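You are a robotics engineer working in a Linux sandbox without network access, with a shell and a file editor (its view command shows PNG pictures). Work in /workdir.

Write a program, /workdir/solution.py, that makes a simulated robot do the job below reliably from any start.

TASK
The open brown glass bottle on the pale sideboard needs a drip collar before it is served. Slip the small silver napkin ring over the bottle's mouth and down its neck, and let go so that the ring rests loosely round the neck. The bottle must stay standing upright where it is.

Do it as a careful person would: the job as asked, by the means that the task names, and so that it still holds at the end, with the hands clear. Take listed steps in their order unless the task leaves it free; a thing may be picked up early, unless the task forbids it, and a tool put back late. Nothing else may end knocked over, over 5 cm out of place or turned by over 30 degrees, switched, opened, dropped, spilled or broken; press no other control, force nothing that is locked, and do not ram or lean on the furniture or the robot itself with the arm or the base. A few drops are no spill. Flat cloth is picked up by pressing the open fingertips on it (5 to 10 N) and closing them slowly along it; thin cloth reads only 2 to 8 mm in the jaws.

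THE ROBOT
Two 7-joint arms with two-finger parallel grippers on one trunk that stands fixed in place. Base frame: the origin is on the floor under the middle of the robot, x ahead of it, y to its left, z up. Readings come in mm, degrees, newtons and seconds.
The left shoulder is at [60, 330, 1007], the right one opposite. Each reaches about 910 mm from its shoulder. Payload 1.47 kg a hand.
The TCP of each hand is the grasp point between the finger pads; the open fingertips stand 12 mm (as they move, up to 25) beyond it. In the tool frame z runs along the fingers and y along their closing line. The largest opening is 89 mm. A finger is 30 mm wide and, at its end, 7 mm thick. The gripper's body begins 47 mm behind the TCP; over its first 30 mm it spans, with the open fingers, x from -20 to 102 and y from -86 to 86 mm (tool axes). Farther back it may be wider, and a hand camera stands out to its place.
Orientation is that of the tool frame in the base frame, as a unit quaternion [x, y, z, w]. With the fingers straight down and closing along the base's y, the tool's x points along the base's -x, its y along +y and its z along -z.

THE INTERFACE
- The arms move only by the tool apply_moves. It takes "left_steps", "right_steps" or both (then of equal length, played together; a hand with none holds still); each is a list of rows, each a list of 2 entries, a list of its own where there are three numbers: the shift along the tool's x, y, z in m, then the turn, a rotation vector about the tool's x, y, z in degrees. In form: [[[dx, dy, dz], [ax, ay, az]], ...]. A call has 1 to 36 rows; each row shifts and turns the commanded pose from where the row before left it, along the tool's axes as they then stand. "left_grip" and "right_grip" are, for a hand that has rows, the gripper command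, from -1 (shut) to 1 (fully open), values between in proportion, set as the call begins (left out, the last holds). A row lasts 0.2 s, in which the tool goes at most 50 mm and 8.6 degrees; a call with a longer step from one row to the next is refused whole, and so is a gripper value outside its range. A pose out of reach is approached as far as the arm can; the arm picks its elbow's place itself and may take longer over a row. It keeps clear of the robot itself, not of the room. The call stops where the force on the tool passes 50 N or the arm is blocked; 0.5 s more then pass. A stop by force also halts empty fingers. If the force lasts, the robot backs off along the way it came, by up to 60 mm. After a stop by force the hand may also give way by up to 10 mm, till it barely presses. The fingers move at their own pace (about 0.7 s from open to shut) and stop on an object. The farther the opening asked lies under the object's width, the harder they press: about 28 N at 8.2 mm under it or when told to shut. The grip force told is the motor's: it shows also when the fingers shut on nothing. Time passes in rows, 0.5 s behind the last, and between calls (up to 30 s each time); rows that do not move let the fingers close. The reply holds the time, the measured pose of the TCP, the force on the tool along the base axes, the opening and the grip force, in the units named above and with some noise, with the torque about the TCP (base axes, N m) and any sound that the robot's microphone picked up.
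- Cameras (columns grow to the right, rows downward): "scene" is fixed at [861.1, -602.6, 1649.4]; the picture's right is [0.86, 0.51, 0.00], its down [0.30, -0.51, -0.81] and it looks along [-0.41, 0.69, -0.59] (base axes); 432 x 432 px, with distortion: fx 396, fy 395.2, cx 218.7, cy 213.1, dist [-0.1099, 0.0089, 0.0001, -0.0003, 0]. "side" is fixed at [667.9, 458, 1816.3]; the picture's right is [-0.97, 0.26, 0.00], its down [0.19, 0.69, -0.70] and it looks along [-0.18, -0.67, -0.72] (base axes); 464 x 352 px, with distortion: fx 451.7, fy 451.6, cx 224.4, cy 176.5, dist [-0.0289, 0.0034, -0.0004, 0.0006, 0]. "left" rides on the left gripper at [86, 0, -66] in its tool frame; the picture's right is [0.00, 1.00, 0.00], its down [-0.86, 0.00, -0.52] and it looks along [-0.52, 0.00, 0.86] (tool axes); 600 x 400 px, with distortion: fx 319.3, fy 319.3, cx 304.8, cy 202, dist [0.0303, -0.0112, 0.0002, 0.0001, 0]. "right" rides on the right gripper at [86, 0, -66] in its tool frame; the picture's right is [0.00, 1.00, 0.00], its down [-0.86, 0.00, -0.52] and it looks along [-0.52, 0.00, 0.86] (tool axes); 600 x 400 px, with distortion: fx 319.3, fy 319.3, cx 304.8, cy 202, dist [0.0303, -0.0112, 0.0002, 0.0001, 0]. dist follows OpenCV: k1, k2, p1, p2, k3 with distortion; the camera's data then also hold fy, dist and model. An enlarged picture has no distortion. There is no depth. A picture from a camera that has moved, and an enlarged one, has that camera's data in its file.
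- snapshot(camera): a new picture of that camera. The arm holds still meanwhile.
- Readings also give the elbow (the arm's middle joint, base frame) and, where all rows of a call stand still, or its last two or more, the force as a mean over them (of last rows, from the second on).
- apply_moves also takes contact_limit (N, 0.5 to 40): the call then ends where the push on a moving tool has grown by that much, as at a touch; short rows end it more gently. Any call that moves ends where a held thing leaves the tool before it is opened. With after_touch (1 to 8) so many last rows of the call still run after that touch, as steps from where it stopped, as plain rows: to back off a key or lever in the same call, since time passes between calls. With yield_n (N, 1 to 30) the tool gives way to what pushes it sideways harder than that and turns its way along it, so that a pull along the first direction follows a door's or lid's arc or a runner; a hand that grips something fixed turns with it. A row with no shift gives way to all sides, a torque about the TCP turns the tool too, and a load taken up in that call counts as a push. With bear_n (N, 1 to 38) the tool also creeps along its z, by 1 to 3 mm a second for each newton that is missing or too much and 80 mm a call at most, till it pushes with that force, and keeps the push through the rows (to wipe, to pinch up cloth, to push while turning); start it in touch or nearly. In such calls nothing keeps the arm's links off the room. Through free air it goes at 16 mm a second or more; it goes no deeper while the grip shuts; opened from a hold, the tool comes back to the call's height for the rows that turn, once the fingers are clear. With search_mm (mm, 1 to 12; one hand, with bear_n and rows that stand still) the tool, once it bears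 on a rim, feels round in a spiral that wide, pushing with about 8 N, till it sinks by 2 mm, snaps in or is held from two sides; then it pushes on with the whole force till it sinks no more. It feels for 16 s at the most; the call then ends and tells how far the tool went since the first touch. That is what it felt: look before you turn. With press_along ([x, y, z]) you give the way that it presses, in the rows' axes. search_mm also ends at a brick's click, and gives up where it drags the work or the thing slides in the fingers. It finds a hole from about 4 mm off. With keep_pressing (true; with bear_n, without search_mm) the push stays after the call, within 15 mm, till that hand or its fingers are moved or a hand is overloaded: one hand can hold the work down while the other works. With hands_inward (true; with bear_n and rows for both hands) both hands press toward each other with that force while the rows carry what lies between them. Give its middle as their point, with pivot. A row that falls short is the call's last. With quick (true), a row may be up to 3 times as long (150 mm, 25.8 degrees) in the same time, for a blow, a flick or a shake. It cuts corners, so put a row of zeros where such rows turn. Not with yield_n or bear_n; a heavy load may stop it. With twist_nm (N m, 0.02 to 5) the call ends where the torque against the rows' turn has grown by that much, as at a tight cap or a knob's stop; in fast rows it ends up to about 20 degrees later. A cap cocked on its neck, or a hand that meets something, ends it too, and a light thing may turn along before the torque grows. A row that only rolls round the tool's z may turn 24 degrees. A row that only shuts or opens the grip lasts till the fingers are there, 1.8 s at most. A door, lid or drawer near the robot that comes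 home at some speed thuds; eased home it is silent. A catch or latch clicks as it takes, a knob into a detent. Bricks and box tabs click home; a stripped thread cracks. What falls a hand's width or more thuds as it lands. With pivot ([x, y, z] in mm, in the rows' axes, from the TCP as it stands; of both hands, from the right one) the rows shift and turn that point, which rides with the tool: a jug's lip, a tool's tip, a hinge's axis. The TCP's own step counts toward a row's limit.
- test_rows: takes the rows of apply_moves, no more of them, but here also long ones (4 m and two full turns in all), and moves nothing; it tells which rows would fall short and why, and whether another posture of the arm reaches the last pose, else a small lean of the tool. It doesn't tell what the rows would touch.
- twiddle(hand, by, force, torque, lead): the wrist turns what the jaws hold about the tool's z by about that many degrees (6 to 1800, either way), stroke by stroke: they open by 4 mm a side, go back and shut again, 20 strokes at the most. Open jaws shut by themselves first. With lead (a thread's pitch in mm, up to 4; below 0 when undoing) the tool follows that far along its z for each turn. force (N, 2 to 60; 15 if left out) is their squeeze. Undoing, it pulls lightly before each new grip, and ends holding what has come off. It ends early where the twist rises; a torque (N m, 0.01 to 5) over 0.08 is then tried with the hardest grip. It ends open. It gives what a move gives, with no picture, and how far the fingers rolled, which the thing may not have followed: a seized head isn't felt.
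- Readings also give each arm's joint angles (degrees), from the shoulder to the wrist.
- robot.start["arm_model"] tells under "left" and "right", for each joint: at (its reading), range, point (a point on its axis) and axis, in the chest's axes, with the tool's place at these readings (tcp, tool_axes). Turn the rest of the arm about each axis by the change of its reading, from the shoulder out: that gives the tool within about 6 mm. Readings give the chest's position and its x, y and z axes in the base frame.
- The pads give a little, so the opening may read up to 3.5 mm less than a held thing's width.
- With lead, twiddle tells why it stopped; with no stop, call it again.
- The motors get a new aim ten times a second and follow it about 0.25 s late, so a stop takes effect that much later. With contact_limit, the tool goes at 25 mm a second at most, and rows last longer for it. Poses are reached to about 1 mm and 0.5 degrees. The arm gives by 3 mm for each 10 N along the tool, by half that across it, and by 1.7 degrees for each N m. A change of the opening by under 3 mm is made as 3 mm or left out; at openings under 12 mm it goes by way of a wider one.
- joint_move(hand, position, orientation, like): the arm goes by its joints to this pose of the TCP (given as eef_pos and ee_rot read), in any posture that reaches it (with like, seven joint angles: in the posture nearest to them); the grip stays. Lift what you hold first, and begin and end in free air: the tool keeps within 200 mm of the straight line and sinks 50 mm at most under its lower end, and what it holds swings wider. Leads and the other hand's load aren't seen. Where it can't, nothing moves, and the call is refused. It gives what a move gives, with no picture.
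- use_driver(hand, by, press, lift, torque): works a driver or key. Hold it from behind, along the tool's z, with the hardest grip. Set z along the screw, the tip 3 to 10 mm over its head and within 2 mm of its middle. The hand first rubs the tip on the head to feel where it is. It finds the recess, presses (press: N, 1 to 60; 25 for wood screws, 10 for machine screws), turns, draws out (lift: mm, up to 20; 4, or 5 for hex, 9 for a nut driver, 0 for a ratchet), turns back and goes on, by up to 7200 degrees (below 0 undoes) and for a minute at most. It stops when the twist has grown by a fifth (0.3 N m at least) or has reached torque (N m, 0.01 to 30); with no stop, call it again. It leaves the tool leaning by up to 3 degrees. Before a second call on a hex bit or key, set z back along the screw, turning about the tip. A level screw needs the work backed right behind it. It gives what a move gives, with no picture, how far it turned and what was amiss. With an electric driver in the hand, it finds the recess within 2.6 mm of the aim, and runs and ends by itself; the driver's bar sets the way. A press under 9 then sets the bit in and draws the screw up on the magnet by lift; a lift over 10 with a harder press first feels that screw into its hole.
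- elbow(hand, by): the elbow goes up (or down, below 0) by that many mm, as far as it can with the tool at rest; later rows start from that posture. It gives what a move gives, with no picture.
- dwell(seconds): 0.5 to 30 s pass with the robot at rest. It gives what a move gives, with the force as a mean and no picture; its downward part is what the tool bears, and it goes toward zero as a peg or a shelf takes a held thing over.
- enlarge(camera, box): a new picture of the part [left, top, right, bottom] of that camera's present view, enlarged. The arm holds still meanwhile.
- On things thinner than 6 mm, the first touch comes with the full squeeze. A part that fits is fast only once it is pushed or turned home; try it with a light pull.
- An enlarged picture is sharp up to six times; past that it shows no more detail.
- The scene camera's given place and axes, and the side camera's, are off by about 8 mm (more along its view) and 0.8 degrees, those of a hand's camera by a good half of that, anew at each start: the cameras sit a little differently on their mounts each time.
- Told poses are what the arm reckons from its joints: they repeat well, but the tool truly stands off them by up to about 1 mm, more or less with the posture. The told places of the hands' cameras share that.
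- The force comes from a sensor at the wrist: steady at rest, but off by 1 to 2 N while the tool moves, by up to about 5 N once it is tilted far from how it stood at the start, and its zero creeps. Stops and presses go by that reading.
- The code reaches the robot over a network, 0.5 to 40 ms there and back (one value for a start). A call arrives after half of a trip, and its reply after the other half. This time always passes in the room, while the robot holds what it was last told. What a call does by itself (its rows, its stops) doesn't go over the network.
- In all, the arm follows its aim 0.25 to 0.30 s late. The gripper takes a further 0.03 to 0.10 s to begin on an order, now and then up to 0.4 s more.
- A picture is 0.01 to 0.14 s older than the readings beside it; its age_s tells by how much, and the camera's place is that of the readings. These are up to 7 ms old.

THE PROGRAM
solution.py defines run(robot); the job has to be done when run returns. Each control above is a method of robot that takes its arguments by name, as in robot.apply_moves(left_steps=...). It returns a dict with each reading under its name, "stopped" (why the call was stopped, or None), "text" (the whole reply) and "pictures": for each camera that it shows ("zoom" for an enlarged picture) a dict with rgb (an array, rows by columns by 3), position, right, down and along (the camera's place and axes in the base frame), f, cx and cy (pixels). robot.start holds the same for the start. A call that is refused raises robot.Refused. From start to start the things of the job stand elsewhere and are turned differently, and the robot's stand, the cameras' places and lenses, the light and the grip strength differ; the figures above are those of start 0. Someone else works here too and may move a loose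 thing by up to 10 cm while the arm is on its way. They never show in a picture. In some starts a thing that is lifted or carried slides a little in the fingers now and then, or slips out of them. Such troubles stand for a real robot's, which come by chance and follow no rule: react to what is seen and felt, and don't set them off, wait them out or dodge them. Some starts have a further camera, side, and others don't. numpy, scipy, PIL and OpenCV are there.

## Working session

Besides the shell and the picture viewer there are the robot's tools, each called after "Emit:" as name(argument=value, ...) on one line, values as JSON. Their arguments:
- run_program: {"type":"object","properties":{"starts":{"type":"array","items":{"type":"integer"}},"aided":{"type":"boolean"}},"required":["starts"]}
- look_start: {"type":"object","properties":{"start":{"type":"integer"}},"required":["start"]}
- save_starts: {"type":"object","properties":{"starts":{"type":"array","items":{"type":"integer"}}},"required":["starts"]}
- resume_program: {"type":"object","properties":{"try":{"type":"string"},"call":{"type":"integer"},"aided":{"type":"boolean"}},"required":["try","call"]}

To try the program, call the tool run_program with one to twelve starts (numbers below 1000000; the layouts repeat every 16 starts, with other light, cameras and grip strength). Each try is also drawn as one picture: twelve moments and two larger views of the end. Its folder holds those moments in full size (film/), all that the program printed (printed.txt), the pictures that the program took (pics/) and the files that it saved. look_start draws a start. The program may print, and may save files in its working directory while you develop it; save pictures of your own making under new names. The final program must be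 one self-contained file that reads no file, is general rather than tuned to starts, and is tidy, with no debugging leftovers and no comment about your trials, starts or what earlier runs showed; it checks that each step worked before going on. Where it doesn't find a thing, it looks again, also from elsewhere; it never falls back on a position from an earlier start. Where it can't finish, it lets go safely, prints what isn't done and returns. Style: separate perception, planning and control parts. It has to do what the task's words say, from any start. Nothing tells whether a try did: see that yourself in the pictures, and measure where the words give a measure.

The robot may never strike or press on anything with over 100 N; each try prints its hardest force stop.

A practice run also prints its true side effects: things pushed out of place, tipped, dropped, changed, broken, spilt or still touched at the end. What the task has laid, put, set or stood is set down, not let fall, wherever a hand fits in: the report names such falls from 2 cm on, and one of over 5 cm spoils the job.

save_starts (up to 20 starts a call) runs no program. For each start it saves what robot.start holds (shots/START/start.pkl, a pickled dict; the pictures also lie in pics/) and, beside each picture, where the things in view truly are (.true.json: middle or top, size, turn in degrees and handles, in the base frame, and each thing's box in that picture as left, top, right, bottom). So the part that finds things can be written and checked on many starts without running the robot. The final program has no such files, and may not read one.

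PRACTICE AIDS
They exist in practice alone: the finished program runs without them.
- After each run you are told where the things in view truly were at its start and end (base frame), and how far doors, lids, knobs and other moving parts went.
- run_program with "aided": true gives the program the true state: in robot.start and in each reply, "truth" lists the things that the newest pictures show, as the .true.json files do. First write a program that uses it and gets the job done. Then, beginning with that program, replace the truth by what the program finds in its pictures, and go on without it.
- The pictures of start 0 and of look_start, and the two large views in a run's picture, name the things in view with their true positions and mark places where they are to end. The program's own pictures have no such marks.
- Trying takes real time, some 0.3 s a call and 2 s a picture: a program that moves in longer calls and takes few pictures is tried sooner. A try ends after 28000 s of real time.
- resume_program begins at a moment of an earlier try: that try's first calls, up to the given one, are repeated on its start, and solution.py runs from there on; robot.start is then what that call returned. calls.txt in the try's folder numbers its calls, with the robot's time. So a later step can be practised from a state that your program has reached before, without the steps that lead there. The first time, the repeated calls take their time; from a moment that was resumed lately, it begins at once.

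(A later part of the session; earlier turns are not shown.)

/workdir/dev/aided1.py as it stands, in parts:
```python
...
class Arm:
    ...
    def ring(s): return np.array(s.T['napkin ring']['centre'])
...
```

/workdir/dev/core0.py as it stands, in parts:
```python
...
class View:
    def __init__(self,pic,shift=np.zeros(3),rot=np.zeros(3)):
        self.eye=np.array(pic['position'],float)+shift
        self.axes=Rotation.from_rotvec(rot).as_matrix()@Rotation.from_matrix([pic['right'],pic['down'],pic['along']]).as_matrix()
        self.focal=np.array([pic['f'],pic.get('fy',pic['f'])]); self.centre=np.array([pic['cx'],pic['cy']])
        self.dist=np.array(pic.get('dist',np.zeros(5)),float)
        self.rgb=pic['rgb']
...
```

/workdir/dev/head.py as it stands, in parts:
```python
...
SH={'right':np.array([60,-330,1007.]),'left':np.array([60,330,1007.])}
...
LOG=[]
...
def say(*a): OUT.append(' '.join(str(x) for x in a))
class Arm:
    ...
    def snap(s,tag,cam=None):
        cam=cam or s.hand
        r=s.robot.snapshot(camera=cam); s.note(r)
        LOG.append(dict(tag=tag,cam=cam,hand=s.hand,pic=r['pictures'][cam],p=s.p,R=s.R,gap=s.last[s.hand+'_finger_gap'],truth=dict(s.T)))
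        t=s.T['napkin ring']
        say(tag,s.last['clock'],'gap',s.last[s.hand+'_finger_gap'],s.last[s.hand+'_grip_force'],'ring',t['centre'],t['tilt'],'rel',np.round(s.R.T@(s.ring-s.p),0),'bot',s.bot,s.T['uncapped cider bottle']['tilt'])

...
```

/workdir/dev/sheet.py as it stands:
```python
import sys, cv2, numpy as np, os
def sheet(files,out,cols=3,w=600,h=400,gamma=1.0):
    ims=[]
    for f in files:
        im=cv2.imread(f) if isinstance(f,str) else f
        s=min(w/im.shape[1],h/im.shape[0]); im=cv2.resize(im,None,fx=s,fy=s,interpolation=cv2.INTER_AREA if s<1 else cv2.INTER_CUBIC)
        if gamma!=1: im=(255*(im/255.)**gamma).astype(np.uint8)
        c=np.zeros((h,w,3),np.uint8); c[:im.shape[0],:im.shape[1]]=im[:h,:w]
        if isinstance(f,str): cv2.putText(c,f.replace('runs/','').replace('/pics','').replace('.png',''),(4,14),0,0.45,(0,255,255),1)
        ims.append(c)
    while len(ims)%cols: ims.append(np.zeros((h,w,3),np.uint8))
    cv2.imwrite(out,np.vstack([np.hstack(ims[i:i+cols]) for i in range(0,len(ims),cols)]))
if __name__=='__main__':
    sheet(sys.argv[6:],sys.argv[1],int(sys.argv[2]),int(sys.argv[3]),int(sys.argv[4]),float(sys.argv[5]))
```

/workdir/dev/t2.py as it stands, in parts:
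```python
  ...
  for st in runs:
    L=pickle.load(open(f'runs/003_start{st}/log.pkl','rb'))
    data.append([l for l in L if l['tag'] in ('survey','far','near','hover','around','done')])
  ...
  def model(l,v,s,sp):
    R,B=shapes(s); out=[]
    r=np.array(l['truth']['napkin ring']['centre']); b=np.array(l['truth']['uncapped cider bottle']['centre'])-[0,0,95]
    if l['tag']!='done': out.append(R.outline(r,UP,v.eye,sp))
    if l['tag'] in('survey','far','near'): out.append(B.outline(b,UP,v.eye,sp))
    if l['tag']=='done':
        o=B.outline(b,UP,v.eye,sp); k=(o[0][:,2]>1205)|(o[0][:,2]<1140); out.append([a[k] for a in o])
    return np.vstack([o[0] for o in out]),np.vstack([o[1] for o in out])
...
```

View /tmp/s.png

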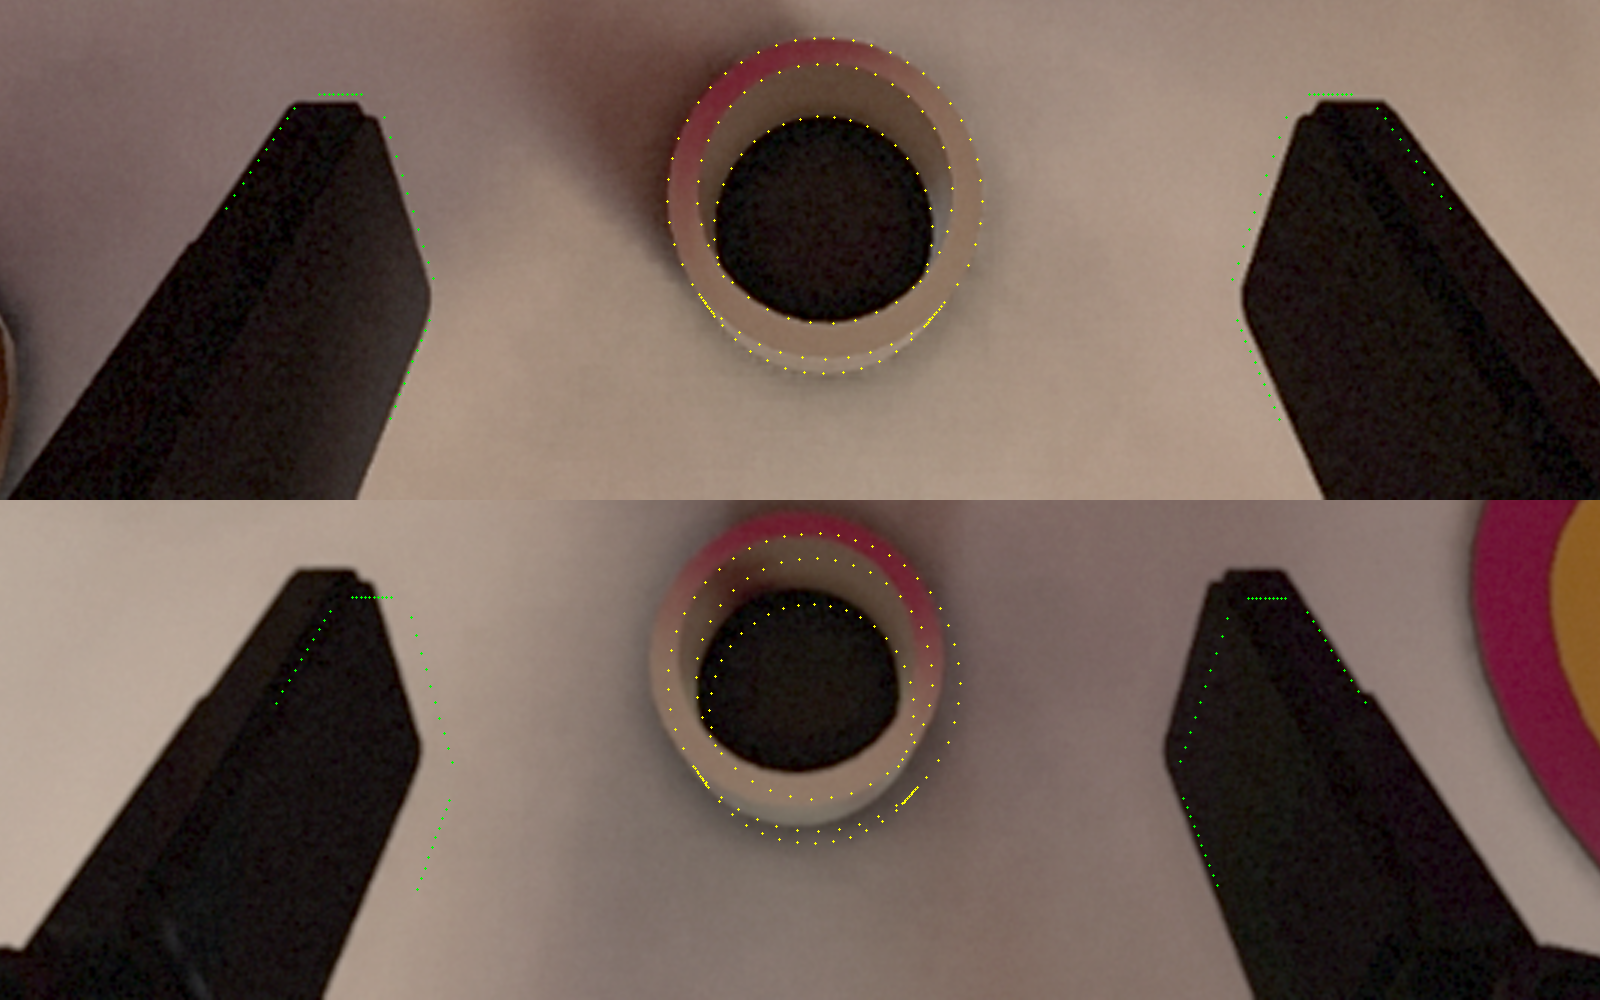

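```bash
mkdir -p /workdir/dev/parts; cd /workdir; cat > dev/parts/a_head.py <<'EOF'
"""Slip the napkin ring over the open bottle's mouth and leave it resting round the neck.

The hand works pitched forward with its camera on top, so that the camera looks down through the
held ring. Things are found by fitting their outlines to the edges in the hand cameras' pictures.
Lengths are in mm, angles in degrees, and places in the base frame unless a name says otherwise.
"""
from dataclasses import dataclass, replace
from itertools import product

import cv2
import numpy as np
from scipy.spatial.transform import Rotation

UP = np.array([0.0, 0.0, 1.0])


class Unfinished(Exception):
    """The job cannot go on; the message says why."""


class Setback(Unfinished):
    """A step did not work, but looking again and starting afresh may."""


# --------------------------------------------------------------------------------------------------
# Geometry: the things and the hand
# --------------------------------------------------------------------------------------------------

def unit(vectors):
    return vectors / np.maximum(np.linalg.norm(vectors, axis=-1, keepdims=True), 1e-9)


def level(vector):
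    """The horizontal part of a vector."""
    return vector * [1.0, 1.0, 0.0]


def apart(a, b):
    """The horizontal distance between two places."""
    return np.linalg.norm(level(a - b), axis=-1)


def heading(yaw):
    return np.array([np.cos(np.radians(yaw)), np.sin(np.radians(yaw)), 0.0])


def yaw_of(vector):
    return np.degrees(np.arctan2(vector[1], vector[0]))


def turn(degrees):
    """The matrix of a rotation vector."""
    return Rotation.from_rotvec(degrees, degrees=True).as_matrix()


def grid(centre, reach, step):
    """Places on a box-shaped lattice about a centre; reach and step are given per axis."""
    ticks = [np.arange(-(r // s), r // s + 1) * s for r, s in zip(reach, step)]
    return centre + np.stack(np.meshgrid(*ticks), axis=-1).reshape(-1, 3)


@dataclass(frozen=True)
class Pose:
    """Where a round thing is, and the share of its outline that a picture bore out."""
    centre: np.ndarray
    axis: np.ndarray
    support: float = 0.0

    @property
    def tilt(self):
        return np.degrees(np.arccos(min(abs(self.axis[2]), 1.0)))


@dataclass(frozen=True)
class Tool:
    """A pose of the TCP; the columns of frame are the tool's axes."""
    position: np.ndarray
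    frame: np.ndarray

    def to_base(self, points):
        return points @ self.frame.T + self.position

    def to_tool(self, points):
        return (points - self.position) @ self.frame

    def shifted(self, by):
        return Tool(self.position + by, self.frame)

    def turn_to(self, other):
        """The rotation vector, in this tool's axes, that leads to the other's orientation."""
        return Rotation.from_matrix(self.frame.T @ other.frame).as_rotvec(degrees=True)

    def path_to(self, other, step, step_angle=8.0):
        """Evenly spaced poses on the straight way to another pose, that one included."""
        shift, rotation = other.position - self.position, self.turn_to(other)
        count = int(max(np.linalg.norm(shift) / step, np.linalg.norm(rotation) / step_angle)) + 1
        return [Tool(self.position + share * shift, self.frame @ turn(share * rotation))
                for share in np.arange(1, count + 1) / count]


def tool_frame(yaw, pitch):
    """Fingers swung forward from straight down by pitch, closing level, the camera on top."""
    ahead, angle = heading(yaw), np.radians(pitch)
    x = ahead * np.cos(angle) + UP * np.sin(angle)
    z = ahead * np.sin(angle) - UP * np.cos(angle)
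    return np.column_stack([x, np.cross(z, x), z])


class Lathe:
    """A turned shape: outer (radius, height) pairs from foot to top about its middle, and a bore."""

    def __init__(self, profile, bore, open_below):
        self.profile = np.array(profile, float)
        self.bore, self.open_below = bore, open_below
        self.radius, self.half = self.profile.max(axis=0)

    @staticmethod
    def _axes(pose):
        first = unit(np.cross(pose.axis, np.eye(3)[np.argmin(np.abs(pose.axis))]))
        return np.array([first, np.cross(pose.axis, first), pose.axis])

    def radius_at(self, height):
        return np.interp(height, self.profile[:, 1], self.profile[:, 0])

    def distance(self, pose, points):
        """Roughly how far points lie outside the solid; below zero inside it."""
        local = (points - pose.centre) @ self._axes(pose).T
        radial, height = np.hypot(local[..., 0], local[..., 1]), local[..., 2]
        outside = np.maximum(radial - self.radius_at(height), np.abs(height) - self.half)
        return np.maximum(outside, self.bore - radial) if self.open_below else outside

    def hides(self, pose, points, eye):
        """Which points the solid hides from the eye."""
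        rays = unit(eye - points)
        nearest = ((pose.centre - points) * rays).sum(axis=1, keepdims=True)
        depths = np.maximum(nearest + np.linspace(-1, 1, 40) * np.hypot(self.radius, self.half), 1)
        samples = points[:, None] + rays[:, None] * depths[..., None]
        return (self.distance(pose, samples) < -0.3).any(axis=1)

    def outline(self, pose, eye):
        """Points and tangents of the rims and silhouettes that the eye sees."""
        axes = self._axes(pose)
        view = axes @ (eye - pose.centre)
        spacing = self.radius / 8
        loop = np.vstack([[self.bore, -self.half], self.profile, [self.bore, self.half]])
        sides = np.roll(loop, -1, axis=0) - loop
        normals = unit(sides[:, ::-1] * [1, -1])
        points, tangents = [], []
        for i in range(0 if self.open_below else 1, len(loop)):
            angles = np.linspace(0, 360, int(2 * np.pi * loop[i, 0] / spacing), endpoint=False)
            outward = np.c_[np.cos(np.radians(angles)), np.sin(np.radians(angles)), 0 * angles]
            rim = outward * loop[i, 0] + UP * loop[i, 1]
            below, above = (((outward * n[0] + UP * n[1]) * (view - rim)).sum(axis=1) > 0
                            for n in (normals[i - 1], normals[i]))
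            shown = below | above if normals[i - 1] @ normals[i] < 0.5 else below ^ above
            points.append(rim[shown])
            tangents.append(np.cross(UP, outward)[shown])
        for (radius, height), side, normal in zip(loop[1:-2], sides[1:-2], normals[1:-2]):
            cosine = (radius + normal[1] / normal[0] * (height - view[2])) / (apart(view, UP) + 1e-9)
            count = int(np.linalg.norm(side) / spacing)
            for sign in (1, -1) if abs(cosine) < 0.8 else ():
                outward = heading(yaw_of(view) + sign * np.degrees(np.arccos(cosine)))
                edge = outward * side[0] + UP * side[1]
                shares = (np.arange(count)[:, None] + 0.5) / count
                points.append(outward * radius + UP * height + shares * edge)
                tangents.append(np.tile(unit(edge), (count, 1)))
        points, tangents = np.vstack(points) @ axes + pose.centre, np.vstack(tangents) @ axes
        seen = ~self.hides(pose, points, eye)
        return points[seen], tangents[seen]


RING = Lathe([(22, -13), (22, 13)], bore=18, open_below=True)
BOTTLE = Lathe([(32, -95), (32, 11), (14, 60), (13, 95)], bore=9, open_below=False)
SEAT_HEIGHT = 63.0  # of the resting ring's middle over the bottle's middle

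WIDEST_GAP = 89.0


def fingertip_reach(gap):
    """How far the fingertips stand beyond the TCP; the finger linkage swings out as it shuts."""
    return np.sqrt(55.0 ** 2 - (gap / 2 - 9) ** 2) - 30.5


def finger_boxes(gap):
    """Tip, finger and knuckle of both fingers as (low corner, high corner) in the tool frame."""
    tip, inner = fingertip_reach(gap), gap / 2
    parts = [(16, 8, 0, 18), (16, 13, 18, 42), (20, 42, 42, 85)]
    return [(np.array([-half, side * inner, tip - back]),
             np.array([half, side * (inner + thick), tip - front]))
            for side in (1, -1) for half, thick, front, back in parts]


class Fingertips:
    """The outline that a hand's open fingertips show to that hand's camera."""

    def __init__(self, tool, gap):
        tip, inner = fingertip_reach(gap), gap / 2
        edges = FINGER_EDGES
        ends = np.array([np.multiply(edge, [1, side, 1]) + [0, side * inner, tip]
                         for side in (1, -1) for edge in edges])
        points = np.linspace(ends[:, 0], ends[:, 1], 8).reshape(-1, 3)
        self.points = points @ tool.frame.T
        self.tangents = np.tile(unit(ends[:, 1] - ends[:, 0]), (8, 1)) @ tool.frame.T

    def outline(self, pose, _eye):
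        return self.points + pose.centre, self.tangents

EOF
cat > dev/parts/b_percep.py <<'EOF'

# --------------------------------------------------------------------------------------------------
# Perception
# --------------------------------------------------------------------------------------------------

class View:
    """An undistorted picture with its camera, its edges and what is known to be in the way."""
    DIRECTIONS = 12

    def __init__(self, picture):
        self.eye = np.array(picture["position"], float)
        self.axes = np.array([picture["right"], picture["down"], picture["along"]], float)
        self.focal = np.array([picture["f"], picture.get("fy", picture["f"])])
        self.middle = np.array([picture["cx"], picture["cy"]])
        height, width = picture["rgb"].shape[:2]
        self.size = np.array([width, height])
        matrix = np.vstack([np.c_[np.diag(self.focal), self.middle], UP])
        maps = cv2.initUndistortRectifyMap(matrix, np.array(picture.get("dist", np.zeros(5))), None,
                                           matrix, (width, height), cv2.CV_32FC1)
        rgb = cv2.remap(picture["rgb"], *maps, cv2.INTER_CUBIC, borderMode=cv2.BORDER_REPLICATE)
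        self.colour = cv2.GaussianBlur(rgb.astype(np.float32), (0, 0), 1.5)
        tone = cv2.GaussianBlur(np.sqrt(rgb.astype(np.float32) + 8), (0, 0), 0.8)
        gx, gy = cv2.Sobel(tone, -1, 1, 0) / 8, cv2.Sobel(tone, -1, 0, 1) / 8
        self.tensor = np.dstack([(a * b).sum(axis=2) for a, b in ((gx, gx), (gx, gy), (gy, gy))])
        self.grain = max(float(np.sqrt(np.median(self.tensor[..., 0] + self.tensor[..., 2]))), 0.04)
        self.usable = np.zeros((height, width), np.uint8)
        self.usable[7:-7, 7:-7] = 1
        self.blockers = []
        self._edge_maps = {}

    def project(self, points):
        local = (points - self.eye) @ self.axes.T
        return local[..., :2] / np.maximum(local[..., 2:], 1.0) * self.focal + self.middle

    def index(self, points):
        """Row and column of points; those outside the picture fall on its unusable border."""
        pixels = np.clip(np.rint(self.project(points)), 0, self.size - 1).astype(np.int32)
        return pixels[..., 1], pixels[..., 0]

    def shows(self, points):
        """Which points lie in the picture and behind neither the fingers nor a known thing."""
        shown = self.usable[self.index(points)] > 0
        for shape, pose in self.blockers:
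            shown &= ~shape.hides(pose, points, self.eye)
        return shown

    def mask_fingers(self, tool, gap):
        for low, high in finger_boxes(gap):
            corners = np.array(list(product(*zip(low, high))))
            hull = cv2.convexHull(self.project(tool.to_base(corners)).astype(np.int32))
            cv2.fillConvexPoly(self.usable, hull, 0)
            cv2.polylines(self.usable, [hull], True, 0, 5)

    def normals(self, points, tangents):
        return unit(self.project(points + 0.1 * tangents) - self.project(points))[:, ::-1] * [1, -1]

    def _across(self, tensor, nx, ny):
        """The colour gradient along (nx, ny), and how well the edge runs square to that."""
        square = np.maximum(tensor[..., 0] * nx * nx + 2 * tensor[..., 1] * nx * ny
                            + tensor[..., 2] * ny * ny, 0)
        rest = np.maximum(tensor[..., 0] + tensor[..., 2] - square, 0)
        return np.sqrt(square), square / (square + 4 * rest + 1e-9)

    def edge_maps(self, slack):
        """For each direction, how surely a sharp edge lies within slack pixels of each pixel."""
        if not self._edge_maps:
            self._edge_maps[0] = []
            for angle in np.arange(self.DIRECTIONS) * 180 / self.DIRECTIONS:
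                across, aligned = self._across(self.tensor, *heading(angle)[:2].astype(np.float32))
                ridge = np.maximum(across - cv2.GaussianBlur(across, (0, 0), 3), 0) ** 2
                self._edge_maps[0].append(aligned * ridge / (ridge + (1.5 * self.grain) ** 2))
        if slack not in self._edge_maps:
            kernel = cv2.getStructuringElement(cv2.MORPH_ELLIPSE, (2 * slack + 1,) * 2)
            self._edge_maps[slack] = np.array([cv2.dilate(m, kernel) * self.usable
                                               for m in self._edge_maps[0]])
        return self._edge_maps[slack]

    def nearest_edges(self, points, normals, width):
        """Along each normal: the offset in pixels of the likeliest edge, and how likely it is."""
        steps = np.arange(-2.5 * width - 1, 2.5 * width + 1.1, 0.5)
        probes = (self.project(points)[:, None] + steps[:, None] * normals[:, None]).astype("f4")
        tensor = cv2.remap(self.tensor, probes[..., 0], probes[..., 1], cv2.INTER_CUBIC)
        across, aligned = self._across(tensor, normals[:, :1], normals[:, 1:])
        before, here, after = across[:, :-2], across[:, 1:-1], across[:, 2:]
        merit = (aligned[:, 1:-1] * here ** 2 / (here ** 2 + (2.5 * self.grain) ** 2)
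                 * ((here >= before) & (here > after)) * np.exp(-0.5 * (steps[1:-1] / width) ** 2))
        best = np.arange(len(points)), merit.argmax(axis=1)
        vertex = (before - after)[best] / np.minimum((before - 2 * here + after)[best], -1e-9)
        return steps[1:-1][best[1]] + 0.25 * np.clip(vertex, -1, 1), merit[best]

    def is_brown(self, points):
        red, green, blue = np.moveaxis(self.colour[self.index(points)] + 2, -1, 0)
        return (green < 0.75 * red) & (green > 0.25 * red) & (blue < 0.85 * green)

    def is_pale(self, points):
        colour = self.colour[self.index(points)]
        return (colour.min(axis=-1) > 0.55 * colour.max(axis=-1)) & (colour.max(axis=-1) > 35)


def search(view, shape, centres, axis, step):
    """Score a shape at many centres, step apart, by the edges under its outline."""
    scores = np.zeros(len(centres))
    _, tiles = np.unique(np.floor(centres / 70) @ [1e4, 1e2, 1], return_inverse=True)
    for tile in range(tiles.max() + 1):
        members = np.flatnonzero(tiles == tile)
        pose = Pose(centres[members].mean(axis=0), axis)
        points, tangents = shape.outline(pose, view.eye)
        thinned = slice(None, None, len(points) // 64 + 1)
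        points, tangents = points[thinned], tangents[thinned]
        angles = np.arctan2(*view.normals(points, tangents).T[::-1])
        directions = np.rint(angles / np.pi * view.DIRECTIONS).astype(int) % view.DIRECTIONS
        slack = 0.5 * step * view.focal[0] / np.linalg.norm(pose.centre - view.eye)
        rows, columns = view.index(points + (centres[members] - pose.centre)[:, None])
        edges = view.edge_maps(int(np.clip(round(slack), 1, 4)))[directions, rows, columns]
        shown = np.maximum(view.usable[rows, columns].sum(axis=1), 0.5 * len(points))
        scores[members] = edges.sum(axis=1) / shown
    return scores


def refine(views, shape, start, spread, least_shown=0.5):
    """Fit a shape's outline to the edges; spread says how far start may be off (3 mm, 3 degrees)."""
    pose, moved, stiffness = start, np.zeros(6), np.diag(1 / np.square(spread))
    for width in (3.0, 2.0, 1.5, 1.0, 1.0, 1.0):
        slopes, offsets, merits, total = [], [], [], 0
        for view in views:
            points, tangents = shape.outline(pose, view.eye)
            total += len(points)
            shown = view.shows(points)
            if not shown.any():
                continue
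            points, normals = points[shown], view.normals(points[shown], tangents[shown])
            motions = [*np.eye(3), *(np.cross(np.radians(e), points - pose.centre) for e in np.eye(3))]
            slopes.append(np.array([((view.project(points + m) - view.project(points)) * normals)
                                    .sum(axis=1) for m in motions]).T)
            offset, merit = view.nearest_edges(points, normals, width)
            offsets.append(offset)
            merits.append(merit)
        if not slopes:
            return replace(start, support=0.0)
        slopes, offsets, merits = np.vstack(slopes), np.concatenate(offsets), np.concatenate(merits)
        weighted = slopes.T * merits
        change = np.linalg.solve(weighted @ slopes + stiffness, weighted @ offsets - stiffness @ moved)
        moved += change
        support = merits.sum() / max(len(merits), least_shown * total)
        pose = Pose(start.centre + moved[:3], turn(moved[3:]) @ start.axis, support)
    return pose


def locate(view, shape, centres, axes, step, spread, tries=4):
    """Search over centres and axes and fit the likeliest few; the best borne out comes first."""
    if not len(centres):
        return []
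    scores = np.array([search(view, shape, centres, axis, step) for axis in axes])
    fits = []
    for _ in range(tries):
        which, where = np.unravel_index(scores.argmax(), scores.shape)
        if scores[which, where] > 0:
            fits.append(refine([view], shape, Pose(centres[where], axes[which]), spread))
        scores[which, np.linalg.norm(centres - centres[where], axis=1) < 3 * step] = 0
    return sorted(fits, key=lambda fit: -fit.support)


def camera_offset(view, tool, gap):
    """How far a hand camera sits off its told place (tool frame), judged by the fingertips."""
    tips = Fingertips(tool, gap)
    centres = tool.to_base(grid(np.zeros(3), (16, 16, 16), (2, 2, 2)))
    fits = locate(view, tips, centres, [UP], 2, (8, 8, 8, 1e-3, 1e-3, 1e-3))
    return (-tool.to_tool(fits[0].centre), fits[0].support) if fits else (np.zeros(3), 0.0)
EOF
cat > dev/lib.py <<'EOF'
import sys,pickle,glob,time
sys.path.insert(0,'/workdir/dev')
from sheet import sheet
for _f in sorted(glob.glob('/workdir/dev/parts/*.py')): exec(compile(open(_f).read(),_f,'exec'))
def draw(v,P,col=(0,255,0),img=None,s=2,gamma=0.6):
    if img is None: img=cv2.resize((255*(np.clip(v.colour[:,:,::-1],0,255)/255.)**gamma).astype(np.uint8),None,fx=s,fy=s,interpolation=cv2.INTER_CUBIC)
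    for u in v.project(P): cv2.circle(img,tuple(np.round((u+.5)*s-.5).astype(int).tolist()),1,col,-1)
    return img
np.set_printoptions(precision=2,suppress=True,linewidth=170)
EOF
cat > dev/t3.py <<'EOF'
exec(open('/workdir/dev/lib.py').read())
from scipy.optimize import least_squares
def edges(p):
    a,b,c,d=p
    return [((16,8+a,-14),(16,8+a,-2)),((16,2.5,b),(16,6,b)),((10,0,c),(-11,0,c)),((-15+d,0,-4),(-15+d,0,-16))]
p=np.array([0,0,0,0.])
data={st:[l for l in pickle.load(open(f'runs/003_start{st}/log.pkl','rb')) if l['tag'] in('near','hover','around')] for st in (1,2,3,4,6,7,9,10,11,12)}
V={id(l):View(l['pic']) for d in data.values() for l in d}
err={}
for st,d in data.items():
    e=[]
    for l in d:
        v=View(l['pic']); r=np.array(l['truth']['napkin ring']['centre'])
        f=locate(v,RING,grid(r,(14,14,14),(2,2,2)),[UP],2,(8,8,8,.01,.01,.01))[0]
        e.append(np.r_[(r-f.centre)@l['R'],f.support])
    err[st]=np.array(e)
for it in range(3):
    def res(p):
        global FINGER_EDGES
        FINGER_EDGES=edges(p); out=[];sup=[]
        for st,d in data.items():
            l=d[1]; v=V[id(l)]; t=Tool(l['p'],l['R'])
            o,s=camera_offset(v,t,l['gap']); out.append(o-err[st][2,:3]); sup.append(s)
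        return np.array(out),np.array(sup)
    # residual of each edge under the ring-based offset
    FINGER_EDGES=edges(p); offs=[]
    for st,d in data.items():
        l=d[1]; v=V[id(l)]; t=Tool(l['p'],l['R']); ps=Pose(t.position-l['R']@err[st][2,:3],UP)
        P,T=Fingertips(t,l['gap']).outline(ps,None); n=v.normals(P,T); o,m=v.nearest_edges(P,n,3); row=[]
        for k in range(4):
            FINGER_EDGES=edges(p+np.eye(4)[k]); P2,_=Fingertips(t,l['gap']).outline(ps,None); FINGER_EDGES=edges(p)
            J=((v.project(P2)-v.project(P))*n).sum(1); row.append((J*o*m).sum()/(J*J*m).sum())
        offs.append(row)
    p=p+np.median(offs,0); print(p,np.std(offs,0))
t0=time.time(); o,s=res(p); print((time.time()-t0)/10)
for i,st in enumerate(data): print(st,err[st][2],err[st][1,:3]-err[st][2,:3],err[st][0,:3]-err[st][2,:3],o[i],round(s[i],2))
EOF
time python3 dev/t3.py
```

```text
[-0.93 -1.9  -1.18  0.9 ] [0.46 0.35 0.81 0.65]
[-1.   -2.25 -1.23  0.98] [0.29 0.45 0.4  0.5 ]
[-1.03 -2.25 -1.24  1.02] [0.29 0.42 0.35 0.47]
0.06881949901580811
1 [-7.27 -1.57  6.76  0.87] [ 0.11 -0.19 -0.09] [ 0.63 -0.23 -0.49] [-0.67 -0.43  0.  ] 0.9
2 [ 5.16  4.7  -8.55  0.68] [ 0.57  0.42 -0.89] [ 1.32  0.65 -2.25] [-0.36  0.05  0.5 ] 0.89
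3 [-1.28 -2.71  3.86  0.8 ] [ 0.28 -0.1  -0.46] [-0.08 -0.44 -0.92] [ 0.03 -0.11 -0.12] 0.93
4 [-3.36  2.98 -2.23  0.79] [-0.41  0.35 -0.26] [ 0.03  0.61 -1.63] [-0.28  0.25  0.37] 0.93
6 [-3.93  1.4   4.63  0.8 ] [-0.07 -1.06 -0.39] [-0.54 -0.07 -1.76] [ 0.44 -0.07  0.15] 0.92
7 [-0.42 -0.87  4.26  0.84] [-0.06 -0.07  0.2 ] [ 0.25 -0.23 -1.17] [-0.57  0.22  0.27] 0.73
9 [0.52 0.04 2.03 0.79] [ 0.44 -0.45 -0.54] [ 0.35 -1.32 -1.21] [-0.09 -1.42  0.86] 0.72
10 [-4.38  0.04  2.48  0.85] [ 0.05  0.02 -0.3 ] [-0.02  0.14 -0.21] [-0.15  0.78 -0.25] 0.94
11 [-1.29  3.98  5.88  0.73] [0.03 0.32 0.27] [ 1.16  0.8  -0.65] [ 0.55 -0.12 -0.41] 0.86
12 [ 4.64 -3.95 -4.18  0.73] [0.16 0.08 0.39] [ 2.01 -0.12 -1.78] [ 0.4  -0.41  0.34] 0.81
real	0m4.959s
user	0m4.570s
sys	0m0.640s
```

```bash
cd /workdir; python3 - <<'EOF'
s=open('dev/parts/a_head.py').read()
s=s.replace('''    """The outline that a hand's open fingertips show to that hand's camera."""

    def __init__(self, tool, gap):
        tip, inner = fingertip_reach(gap), gap / 2
        edges = FINGER_EDGES
        ends = np.array([np.multiply(edge, [1, side, 1]) + [0, side * inner, tip]
                         for side in (1, -1) for edge in edges])
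''','''    """The outline that a hand's open fingertips show to that hand's camera."""
    # Ends of the outer, top, tip and lower edge, from the middle of the pad's end (tool axes).
    EDGES = [((16, 7, -14), (16, 7, -4)), ((16, 2.5, -2.2), (16, 5.5, -2.2)),
             ((10, 0, -1.2), (-11, 0, -1.2)), ((-14, 0, -4), (-14, 0, -16))]

    def __init__(self, tool, gap):
        ends = np.array([(np.array(edge) + [0, gap / 2, fingertip_reach(gap)]) * [1, side, 1]
                         for side in (1, -1) for edge in self.EDGES])
''')
open('dev/parts/a_head.py','w').write(s)
EOF
cat dev/head.py > solution.py; cat >> solution.py <<'EOF'
def both(robot,A,targets):
    rows={h:A[h].rows(np.array(p,float),R) for h,(p,R) in targets.items()}
    n=max(map(len,rows.values()))
    r=robot.apply_moves(**{h+'_steps':v+[[[0,0,0],[0,0,0]]]*(n-len(v)) for h,v in rows.items()})
    for a in A.values(): a.last=r
    say(r['stopped'],r['left_eef_pos'],r['right_eef_pos'],r['left_joint angles'],r['right_joint angles'])
def job(robot):
    A={h:Arm(robot,h) for h in SH}; sg={'left':-1,'right':1}
    for c,p in robot.start['pictures'].items(): LOG.append(dict(tag='start',cam=c,pic=p,truth=dict(A['left'].T),**(dict(p=A[c].p,R=A[c].R,gap=robot.start[c+'_finger_gap']) if c in A else {})))
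    both(robot,A,{h:([330,-270*sg[h],1340],A[h].R) for h in A})
    r=robot.apply_moves(**{h+'_steps':[[[0,0,0],[0,0,20*sg[h]]]]*8 for h in A})
    for a in A.values(): a.last=r
    both(robot,A,{h:([420,-270*sg[h],1320],tool_frame(25*sg[h],72)) for h in A})
    for a in A.values(): a.snap('lookout')
    a.snap('lookout','scene')
EOF
```

```text
(no output)
```

Emit:
run_program(starts=[7,13,15,22,21], aided=true)

```text
start 7: the program ran to its end; ended at 7 s after 6 calls; force stops 0; side effects: none; picture: runs/006_start7/film.png
truly, at the start (base frame, mm): napkin ring middle [560.0, -210.0, 1033.0], turned -90.0 degrees; uncapped cider bottle middle [620.0, -70.0, 1115.0], turned -90.0 degrees; bud vase middle [670.0, 200.0, 1096.0], turned -90.0 degrees; serving tray middle [670.0, 200.0, 1032.0], turned -90.0 degrees; white sideboard napkin drawer middle [587.0, 175.0, 934.0], slid to 0.0 (shut 0.0, open 296.0)
truly, at the end (base frame, mm): napkin ring middle [560.0, -210.0, 1033.0], turned -90.0 degrees; uncapped cider bottle middle [620.0, -70.0, 1115.0], turned -90.0 degrees; bud vase middle [670.0, 200.0, 1096.0], turned -90.0 degrees; music disc middle [610.0, -380.0, 1021.0], turned 47.0 degrees; serving tray middle [670.0, 200.0, 1032.0], turned -90.0 degrees; white sideboard candle drawer middle [587.0, -315.0, 934.0], slid to 0.0 (shut 0.0, open 296.0); white sideboard napkin drawer middle [587.0, 175.0, 934.0], slid to 0.0 (shut 0.0, open 296.0)
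truly, parts that move: white sideboard napkin drawer slides from 0 (shut) to 296 (open) mm: 0 at the start, 0 to 0 on the way, 0 at the end; white sideboard candle drawer slides from 0 (shut) to 296 (open) mm: 0 at the start, 0 to 0 on the way, 0 at the end

start 13: the program ran to its end; ended at 7 s after 6 calls; force stops 0; side effects: none; picture: runs/006_start13/film.png
truly, at the start (base frame, mm): napkin ring middle [660.0, -60.0, 1033.0], turned -90.0 degrees; uncapped cider bottle middle [720.0, 80.0, 1115.0], turned -90.0 degrees
truly, at the end (base frame, mm): napkin ring middle [660.0, -60.0, 1033.0], turned -90.0 degrees; uncapped cider bottle middle [720.0, 80.0, 1115.0], turned -90.0 degrees; music disc middle [710.0, -230.0, 1021.0], turned 47.0 degrees; bud vase middle [770.0, 350.0, 1096.0], turned -90.0 degrees

start 15: the program ran to its end; ended at 7 s after 6 calls; force stops 0; side effects: none; picture: runs/006_start15/film.png
truly, at the start (base frame, mm): napkin ring middle [610.0, -10.0, 1033.0], turned -90.0 degrees; uncapped cider bottle middle [670.0, 130.0, 1115.0], turned -90.0 degrees
truly, at the end (base frame, mm): napkin ring middle [610.0, -10.0, 1033.0], turned -90.0 degrees; uncapped cider bottle middle [670.0, 130.0, 1115.0], turned -90.0 degrees; music disc middle [660.0, -180.0, 1021.0], turned 47.0 degrees; bud vase middle [720.0, 400.0, 1096.0], turned -90.0 degrees; serving tray middle [720.0, 400.0, 1032.0], turned -90.0 degrees

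start 22: the program ran to its end; ended at 7 s after 6 calls; force stops 0; side effects: none; picture: runs/006_start22/film.png
truly, at the start (base frame, mm): napkin ring middle [710.0, -210.0, 1033.0], turned -90.0 degrees; uncapped cider bottle middle [770.0, -70.0, 1115.0], turned -90.0 degrees
truly, at the end (base frame, mm): napkin ring middle [710.0, -210.0, 1033.0], turned -90.0 degrees; uncapped cider bottle middle [770.0, -70.0, 1115.0], turned -90.0 degrees

start 21: the program ran to its end; ended at 7 s after 6 calls; force stops 0; side effects: none; picture: runs/006_start21/film.png
truly, at the start (base frame, mm): napkin ring middle [710.0, -60.0, 1033.0], turned -90.0 degrees; uncapped cider bottle middle [770.0, 80.0, 1115.0], turned -90.0 degrees
truly, at the end (base frame, mm): napkin ring middle [710.0, -60.0, 1033.0], turned -90.0 degrees; uncapped cider bottle middle [770.0, 80.0, 1115.0], turned -90.0 degrees
```

```bash
cd /workdir; head -2 runs/006_start7/out.txt; python3 - <<'EOF'
exec(open('/workdir/dev/lib.py').read())
ims=[]
for st in (7,15,22):
    ims+=[l['pic']['rgb'][:,:,::-1].copy() for l in pickle.load(open(f'runs/006_start{st}/log.pkl','rb')) if l['tag']=='lookout']
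sheet(ims,'/tmp/s.png',3,480,320,0.8)
EOF
```

```text
None [329.6, 269.9, 1339.7] [330.0, -270.4, 1339.8] [52.7, -14.0, -26.2, 61.0, -8.2, 131.3, -158.3] [50.1, -13.6, -24.9, 60.8, -7.5, 131.3, -159.2]
None [420.1, 269.1, 1320.3] [419.7, -270.0, 1320.4] [30.1, -60.6, -16.0, 140.0, -2.4, 27.7, -11.9] [28.8, -60.5, -15.2, 140.0, -0.7, 27.8, -13.3]
```

View /tmp/s.png

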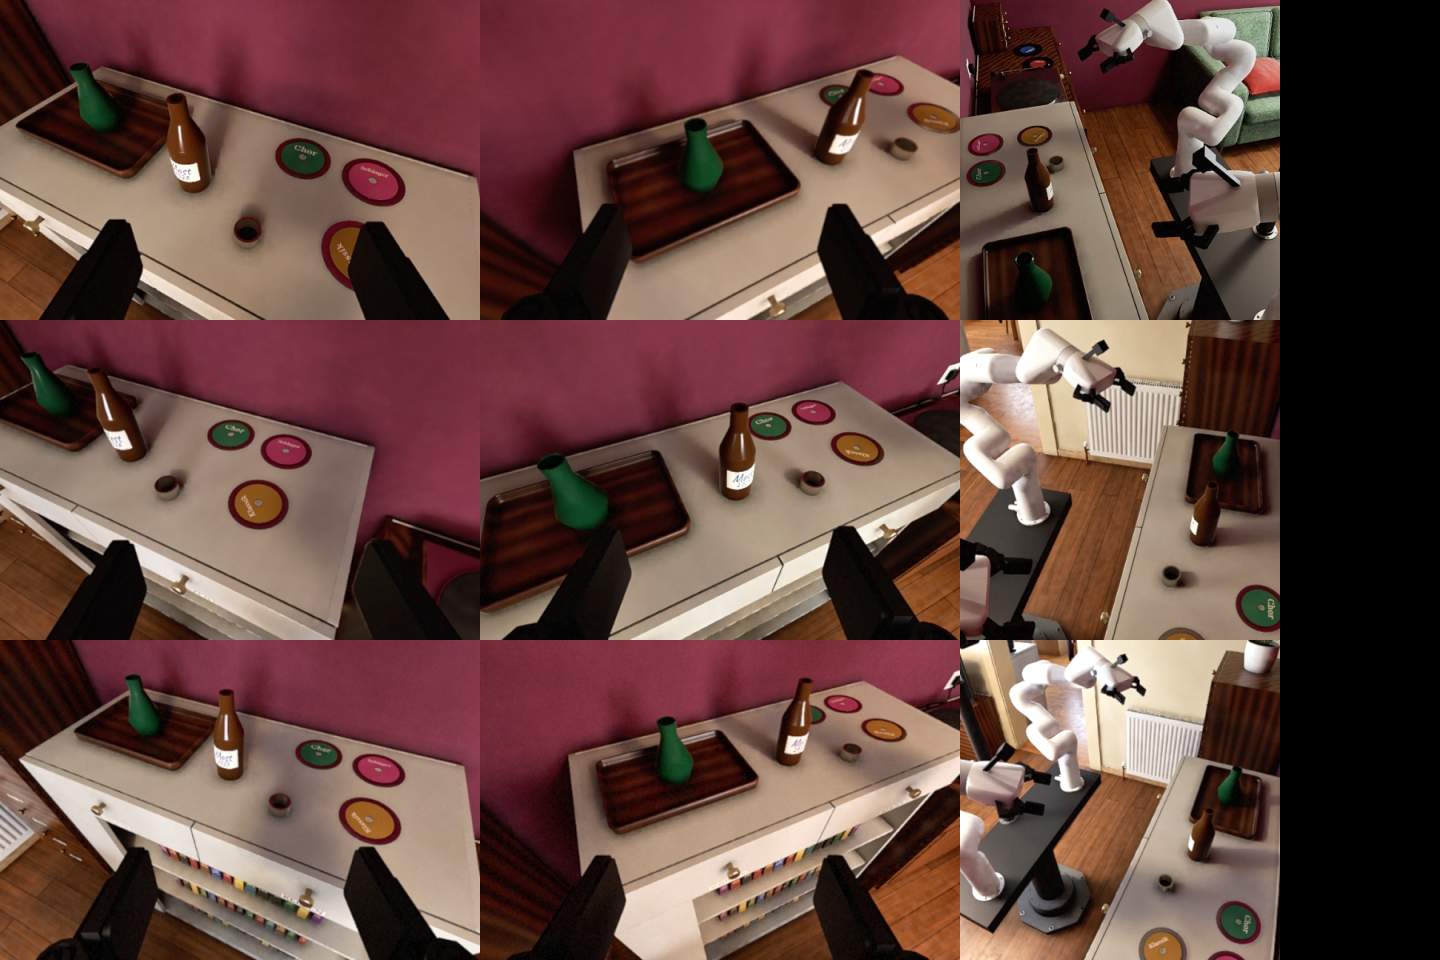

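```bash
cd /workdir; cat > dev/parts/c_find.py <<'EOF'


def upright(shift, height=None):
    """The spread of a fit that keeps a thing's axis as it is."""
    return shift, shift, height or shift, 1e-3, 1e-3, 1e-3


def brownness(view, centres):
    """The share of brown on the shoulder and neck of bottles with these middles."""
    spots = np.array([view.axes[0] * aside + UP * height
                      for height in (5, 25, 45, 70) for aside in (-7, 7)])
    return view.is_brown(centres[..., None, :] + spots).mean(axis=-1)


def find_bottle(views, centres):
    """The brown bottle that the views bear out best among these middles, or None."""
    sightings = []
    for view in views:
        likely = centres[view.shows(centres + 40 * UP)]
        likely = likely[brownness(view, likely) >= 0.6]
        for fit in locate(view, BOTTLE, likely, [UP], 8, upright(20), tries=6):
            if fit.support >= BORNE_OUT and brownness(view, fit.centre) >= 0.6:
                sightings.append(fit)
    if not sightings:
        return None
    return refine(views, BOTTLE, best_agreed(sightings, 25), upright(10))


def best_agreed(sightings, within):
    """The best sighting of those that most support gathers round."""
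    def agreement(one):
        return sum(other.support ** 2 for other in sightings
                   if np.linalg.norm(other.centre - one.centre) < within) + one.support
    return max(sightings, key=agreement)


def ring_fits(view, places, top, step, height_spread):
    """Fits of the ring standing or lying at these places of a top, the best first."""
    standing, lying = (level(places) + UP * (top + h) for h in (RING.half, RING.radius - 1))
    fits = locate(view, RING, standing, [UP], step, upright(5, height_spread))
    fits += locate(view, RING, lying, [heading(yaw) for yaw in range(0, 180, 15)], step,
                   (5, 5, height_spread, 1e-3, 1e-3, 10))
    return sorted(fits, key=lambda fit: -fit.support)
EOF
cat > dev/t4.py <<'EOF'
exec(open('/workdir/dev/lib.py').read())
BORNE_OUT=0.45
def mkview(l,off=None):
    v=View(l['pic']); t=Tool(l['p'],l['R']); o,s=camera_offset(v,t,l['gap'])
    v.eye=v.eye+t.frame@o; v.mask_fingers(t,l['gap']); return v,o,s
def tr(l):
    return l['truth']['napkin ring'],np.array(l['truth']['napkin ring']['centre']),np.array(l['truth']['uncapped cider bottle']['centre'])
if __name__=='__main__':
  for st in (7,13,15,21,22):
    L=pickle.load(open(f'runs/006_start{st}/log.pkl','rb')); V=[]
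    for l in L:
        if l['tag']=='lookout' and l['cam']!='scene':
            v,o,s=mkview(l); V.append(v); _,o0,s0=mkview([x for x in L if x['tag']=='start' and x['cam']==l['cam']][0])
            print('  cal',o,round(s,2),o0,round(s0,2),'grain',round(v.grain,3))
    _,r,b=tr(l); t0=time.time()
    B=find_bottle(V,grid(np.array([700,0,1050.]),(350,600,300),(8,8,20))); print(st,'bottle',B.centre-b,round(B.support,2),round(time.time()-t0,1))
    for v in V:
        t0=time.time(); v.blockers=[(BOTTLE,B)]
        pl=grid(B.centre*[1,1,0]+UP*(B.centre[2]-80),(300,400,0),(3,3,1)); pl=pl[v.shows(pl)]
        F=ring_fits(v,pl,B.centre[2]-95,3,2)
        print('   ',round(time.time()-t0,1),*[f'{np.round(f.centre-r)[:2]} {f.tilt:.0f} {f.support:.2f} |' for f in F[:5]])
EOF
python3 dev/t4.py
```

```text
  cal [-1.26 -0.87  4.47] 0.68 [-1.71  0.28  2.84] 0.63 grain 0.075
  cal [ 1.46 -0.02 -7.75] 0.83 [-0.18 -0.53 -8.68] 0.71 grain 0.084
7 bottle [  6.75 -11.74  -3.45] 0.41 2.1
    2.7 [2. 1.] 0 0.78 | [-128.  263.] 90 0.75 | [-129.  253.] 90 0.71 | [249. 312.] 0 0.53 | [246. 311.] 0 0.53 |
    2.9 [259. -97.] 90 0.69 | [  4. -12.] 0 0.60 | [-131.  139.] 90 0.55 | [-133.  173.] 90 0.54 | [228. -22.] 0 0.41 |
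  cal [ 2.46 -1.3  -4.36] 0.68 [ 2.01 -0.9  -5.02] 0.76 grain 0.106
  cal [1.58 3.16 3.19] 0.63 [0.36 3.6  0.94] 0.56 grain 0.175
13 bottle [ 6.37 13.42 -0.61] 0.39 1.7
    3.2 [-191.  306.] 90 0.84 | [-186.  334.] 90 0.75 | [-184.  346.] 90 0.71 | [-193.  153.] 90 0.66 | [4. 6.] 0 0.59 |
    3.3 [-162. -212.] 90 0.79 | [315. -17.] 0 0.58 | [312. -16.] 0 0.57 | [-2.  2.] 0 0.56 | [-169. -177.] 90 0.55 |
  cal [-1.82 -2.21  5.49] 0.78 [-3.55 -2.23  4.38] 0.84 grain 0.074
  cal [ 0.12 -0.84 -4.42] 0.69 [-1.56 -1.61 -5.33] 0.83 grain 0.098
15 bottle [ 8.95 -4.1  -3.43] 0.43 1.8
    3.1 [-172.   20.] 90 0.81 | [-183.   24.] 90 0.75 | [ 83. 271.] 90 0.62 | [3. 4.] 0 0.60 | [282. 477.] 0 0.51 |
    3.0 [-147. -221.] 90 0.82 | [-149. -208.] 90 0.79 | [ 6. -5.] 0 0.59 | [-195.  -80.] 90 0.57 | [-171.  -32.] 90 0.53 |
  cal [ 3.93 -3.3  -7.42] 0.79 [ 2.5  -2.68 -8.75] 0.91 grain 0.162
  cal [-4.14  0.36 -0.11] 0.87 [-5.96  0.88 -1.25] 0.79 grain 0.145
21 bottle [-349.63 -142.69  -23.18] 0.41 1.9
    1.8 [-196.  238.] 90 0.82 | [-194.  246.] 90 0.81 | [-201.  218.] 90 0.72 | [-203.  212.] 90 0.67 | [-256.  339.] 0 0.34 |
    1.7 [-168.  -81.] 90 0.71 | [-130. -241.] 90 0.70 | [-122.  167.] 90 0.52 | [-112. -298.] 90 0.50 | [-136. -335.] 0 0.43 |
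  cal [ 2.25 -3.06 -7.68] 0.84 [ 1.65 -3.63 -7.92] 0.86 grain 0.135
  cal [ 4.61  2.04 -4.97] 0.91 [ 3.7   2.49 -5.41] 0.87 grain 0.153
22 bottle [ 1.7   2.71 -0.43] 0.5 2.1
    3.5 [-221.  238.] 90 0.79 | [-225.  225.] 90 0.78 | [-228.  215.] 90 0.76 | [-222.  233.] 90 0.72 | [2. 1.] 0 0.56 |
    3.4 [-180.    7.] 90 0.72 | [-0.  2.] 0 0.65 | [-238.  216.] 90 0.65 | [-197.   68.] 90 0.60 | [-188.   38.] 90 0.57 |
```

```bash
cd /workdir; cat > dev/t5.py <<'EOF'
exec(open('/workdir/dev/t4.py').read().split("if __name__")[0])
ims=[]
for st in (7,13,21):
    L=pickle.load(open(f'runs/006_start{st}/log.pkl','rb'))
    for l in L:
        if l['cam'] in('left','right'):
            v=View(l['pic']); t=Tool(l['p'],l['R']); print(l['tag'],t.to_tool(v.eye),(v.axes@t.frame)[2]*100,end=' ')
            if l['tag']!='lookout': print(); continue
            v,o,s=mkview(l); _,r,b=tr(l)
            F=locate(v,BOTTLE,grid(b,(24,24,24),(4,4,8)),[UP],4,upright(20)); f=F[0]; print(f.centre-b,round(f.support,2),brownness(v,f.centre))
            und=cv2.undistort(l['pic']['rgb'],np.vstack([np.c_[np.diag(v.focal),v.middle],UP]),np.array(l['pic']['dist'])); v.colour=und.astype('f4')
            im=draw(v,BOTTLE.outline(f,v.eye)[0],s=3); im=draw(v,BOTTLE.outline(Pose(b,UP),v.eye)[0][::2],(0,255,255),im,s=3)
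            c=v.project(b)*3; x0=int(np.clip(c[0]-130,0,1540)); y0=int(np.clip(c[1]-230,0,740)); ims.append(im[y0:y0+460,x0:x0+260])
sheet(ims,'/tmp/s.png',6,260,460)
EOF
python3 dev/t5.py
```

```text
start [ 86.53  -0.43 -65.53] [-51.87   0.1   85.5 ] 
start [ 87.    0.4 -65.3] [-51.82   0.03  85.53] 
lookout [ 85.67   0.68 -66.7 ] [-51.43  -0.14  85.76] [ 5.7   3.41 -3.17] 0.7 0.875
lookout [ 85.48  -0.02 -66.31] [-51.68  -0.05  85.61] [  6.25 -11.04  -3.06] 0.7 1.0
start [ 86.07  -0.14 -65.47] [-51.71   0.07  85.59] 
start [ 86.9  -0.1 -65.4] [-51.84   0.1   85.52] 
lookout [ 85.7    0.58 -66.21] [-51.58  -0.16  85.67] [ 5.3  12.21  0.27] 0.68 0.625
lookout [ 85.67   0.88 -66.07] [-51.68  -0.32  85.61] [ 6.93 -5.01 -5.75] 0.67 0.375
start [ 86.8  -0.1 -65.4] [-51.6   -0.17  85.66] 
start [ 87.03  -0.1  -65.03] [-51.71  -0.15  85.6 ] 
lookout [ 85.61   0.23 -66.6 ] [-51.77   0.03  85.55] [ 6.41  3.09 -2.79] 0.7 0.625
lookout [ 85.21   0.04 -66.32] [-51.58   0.24  85.68] [ 9.01 -2.05 -4.53] 0.68 0.25
```

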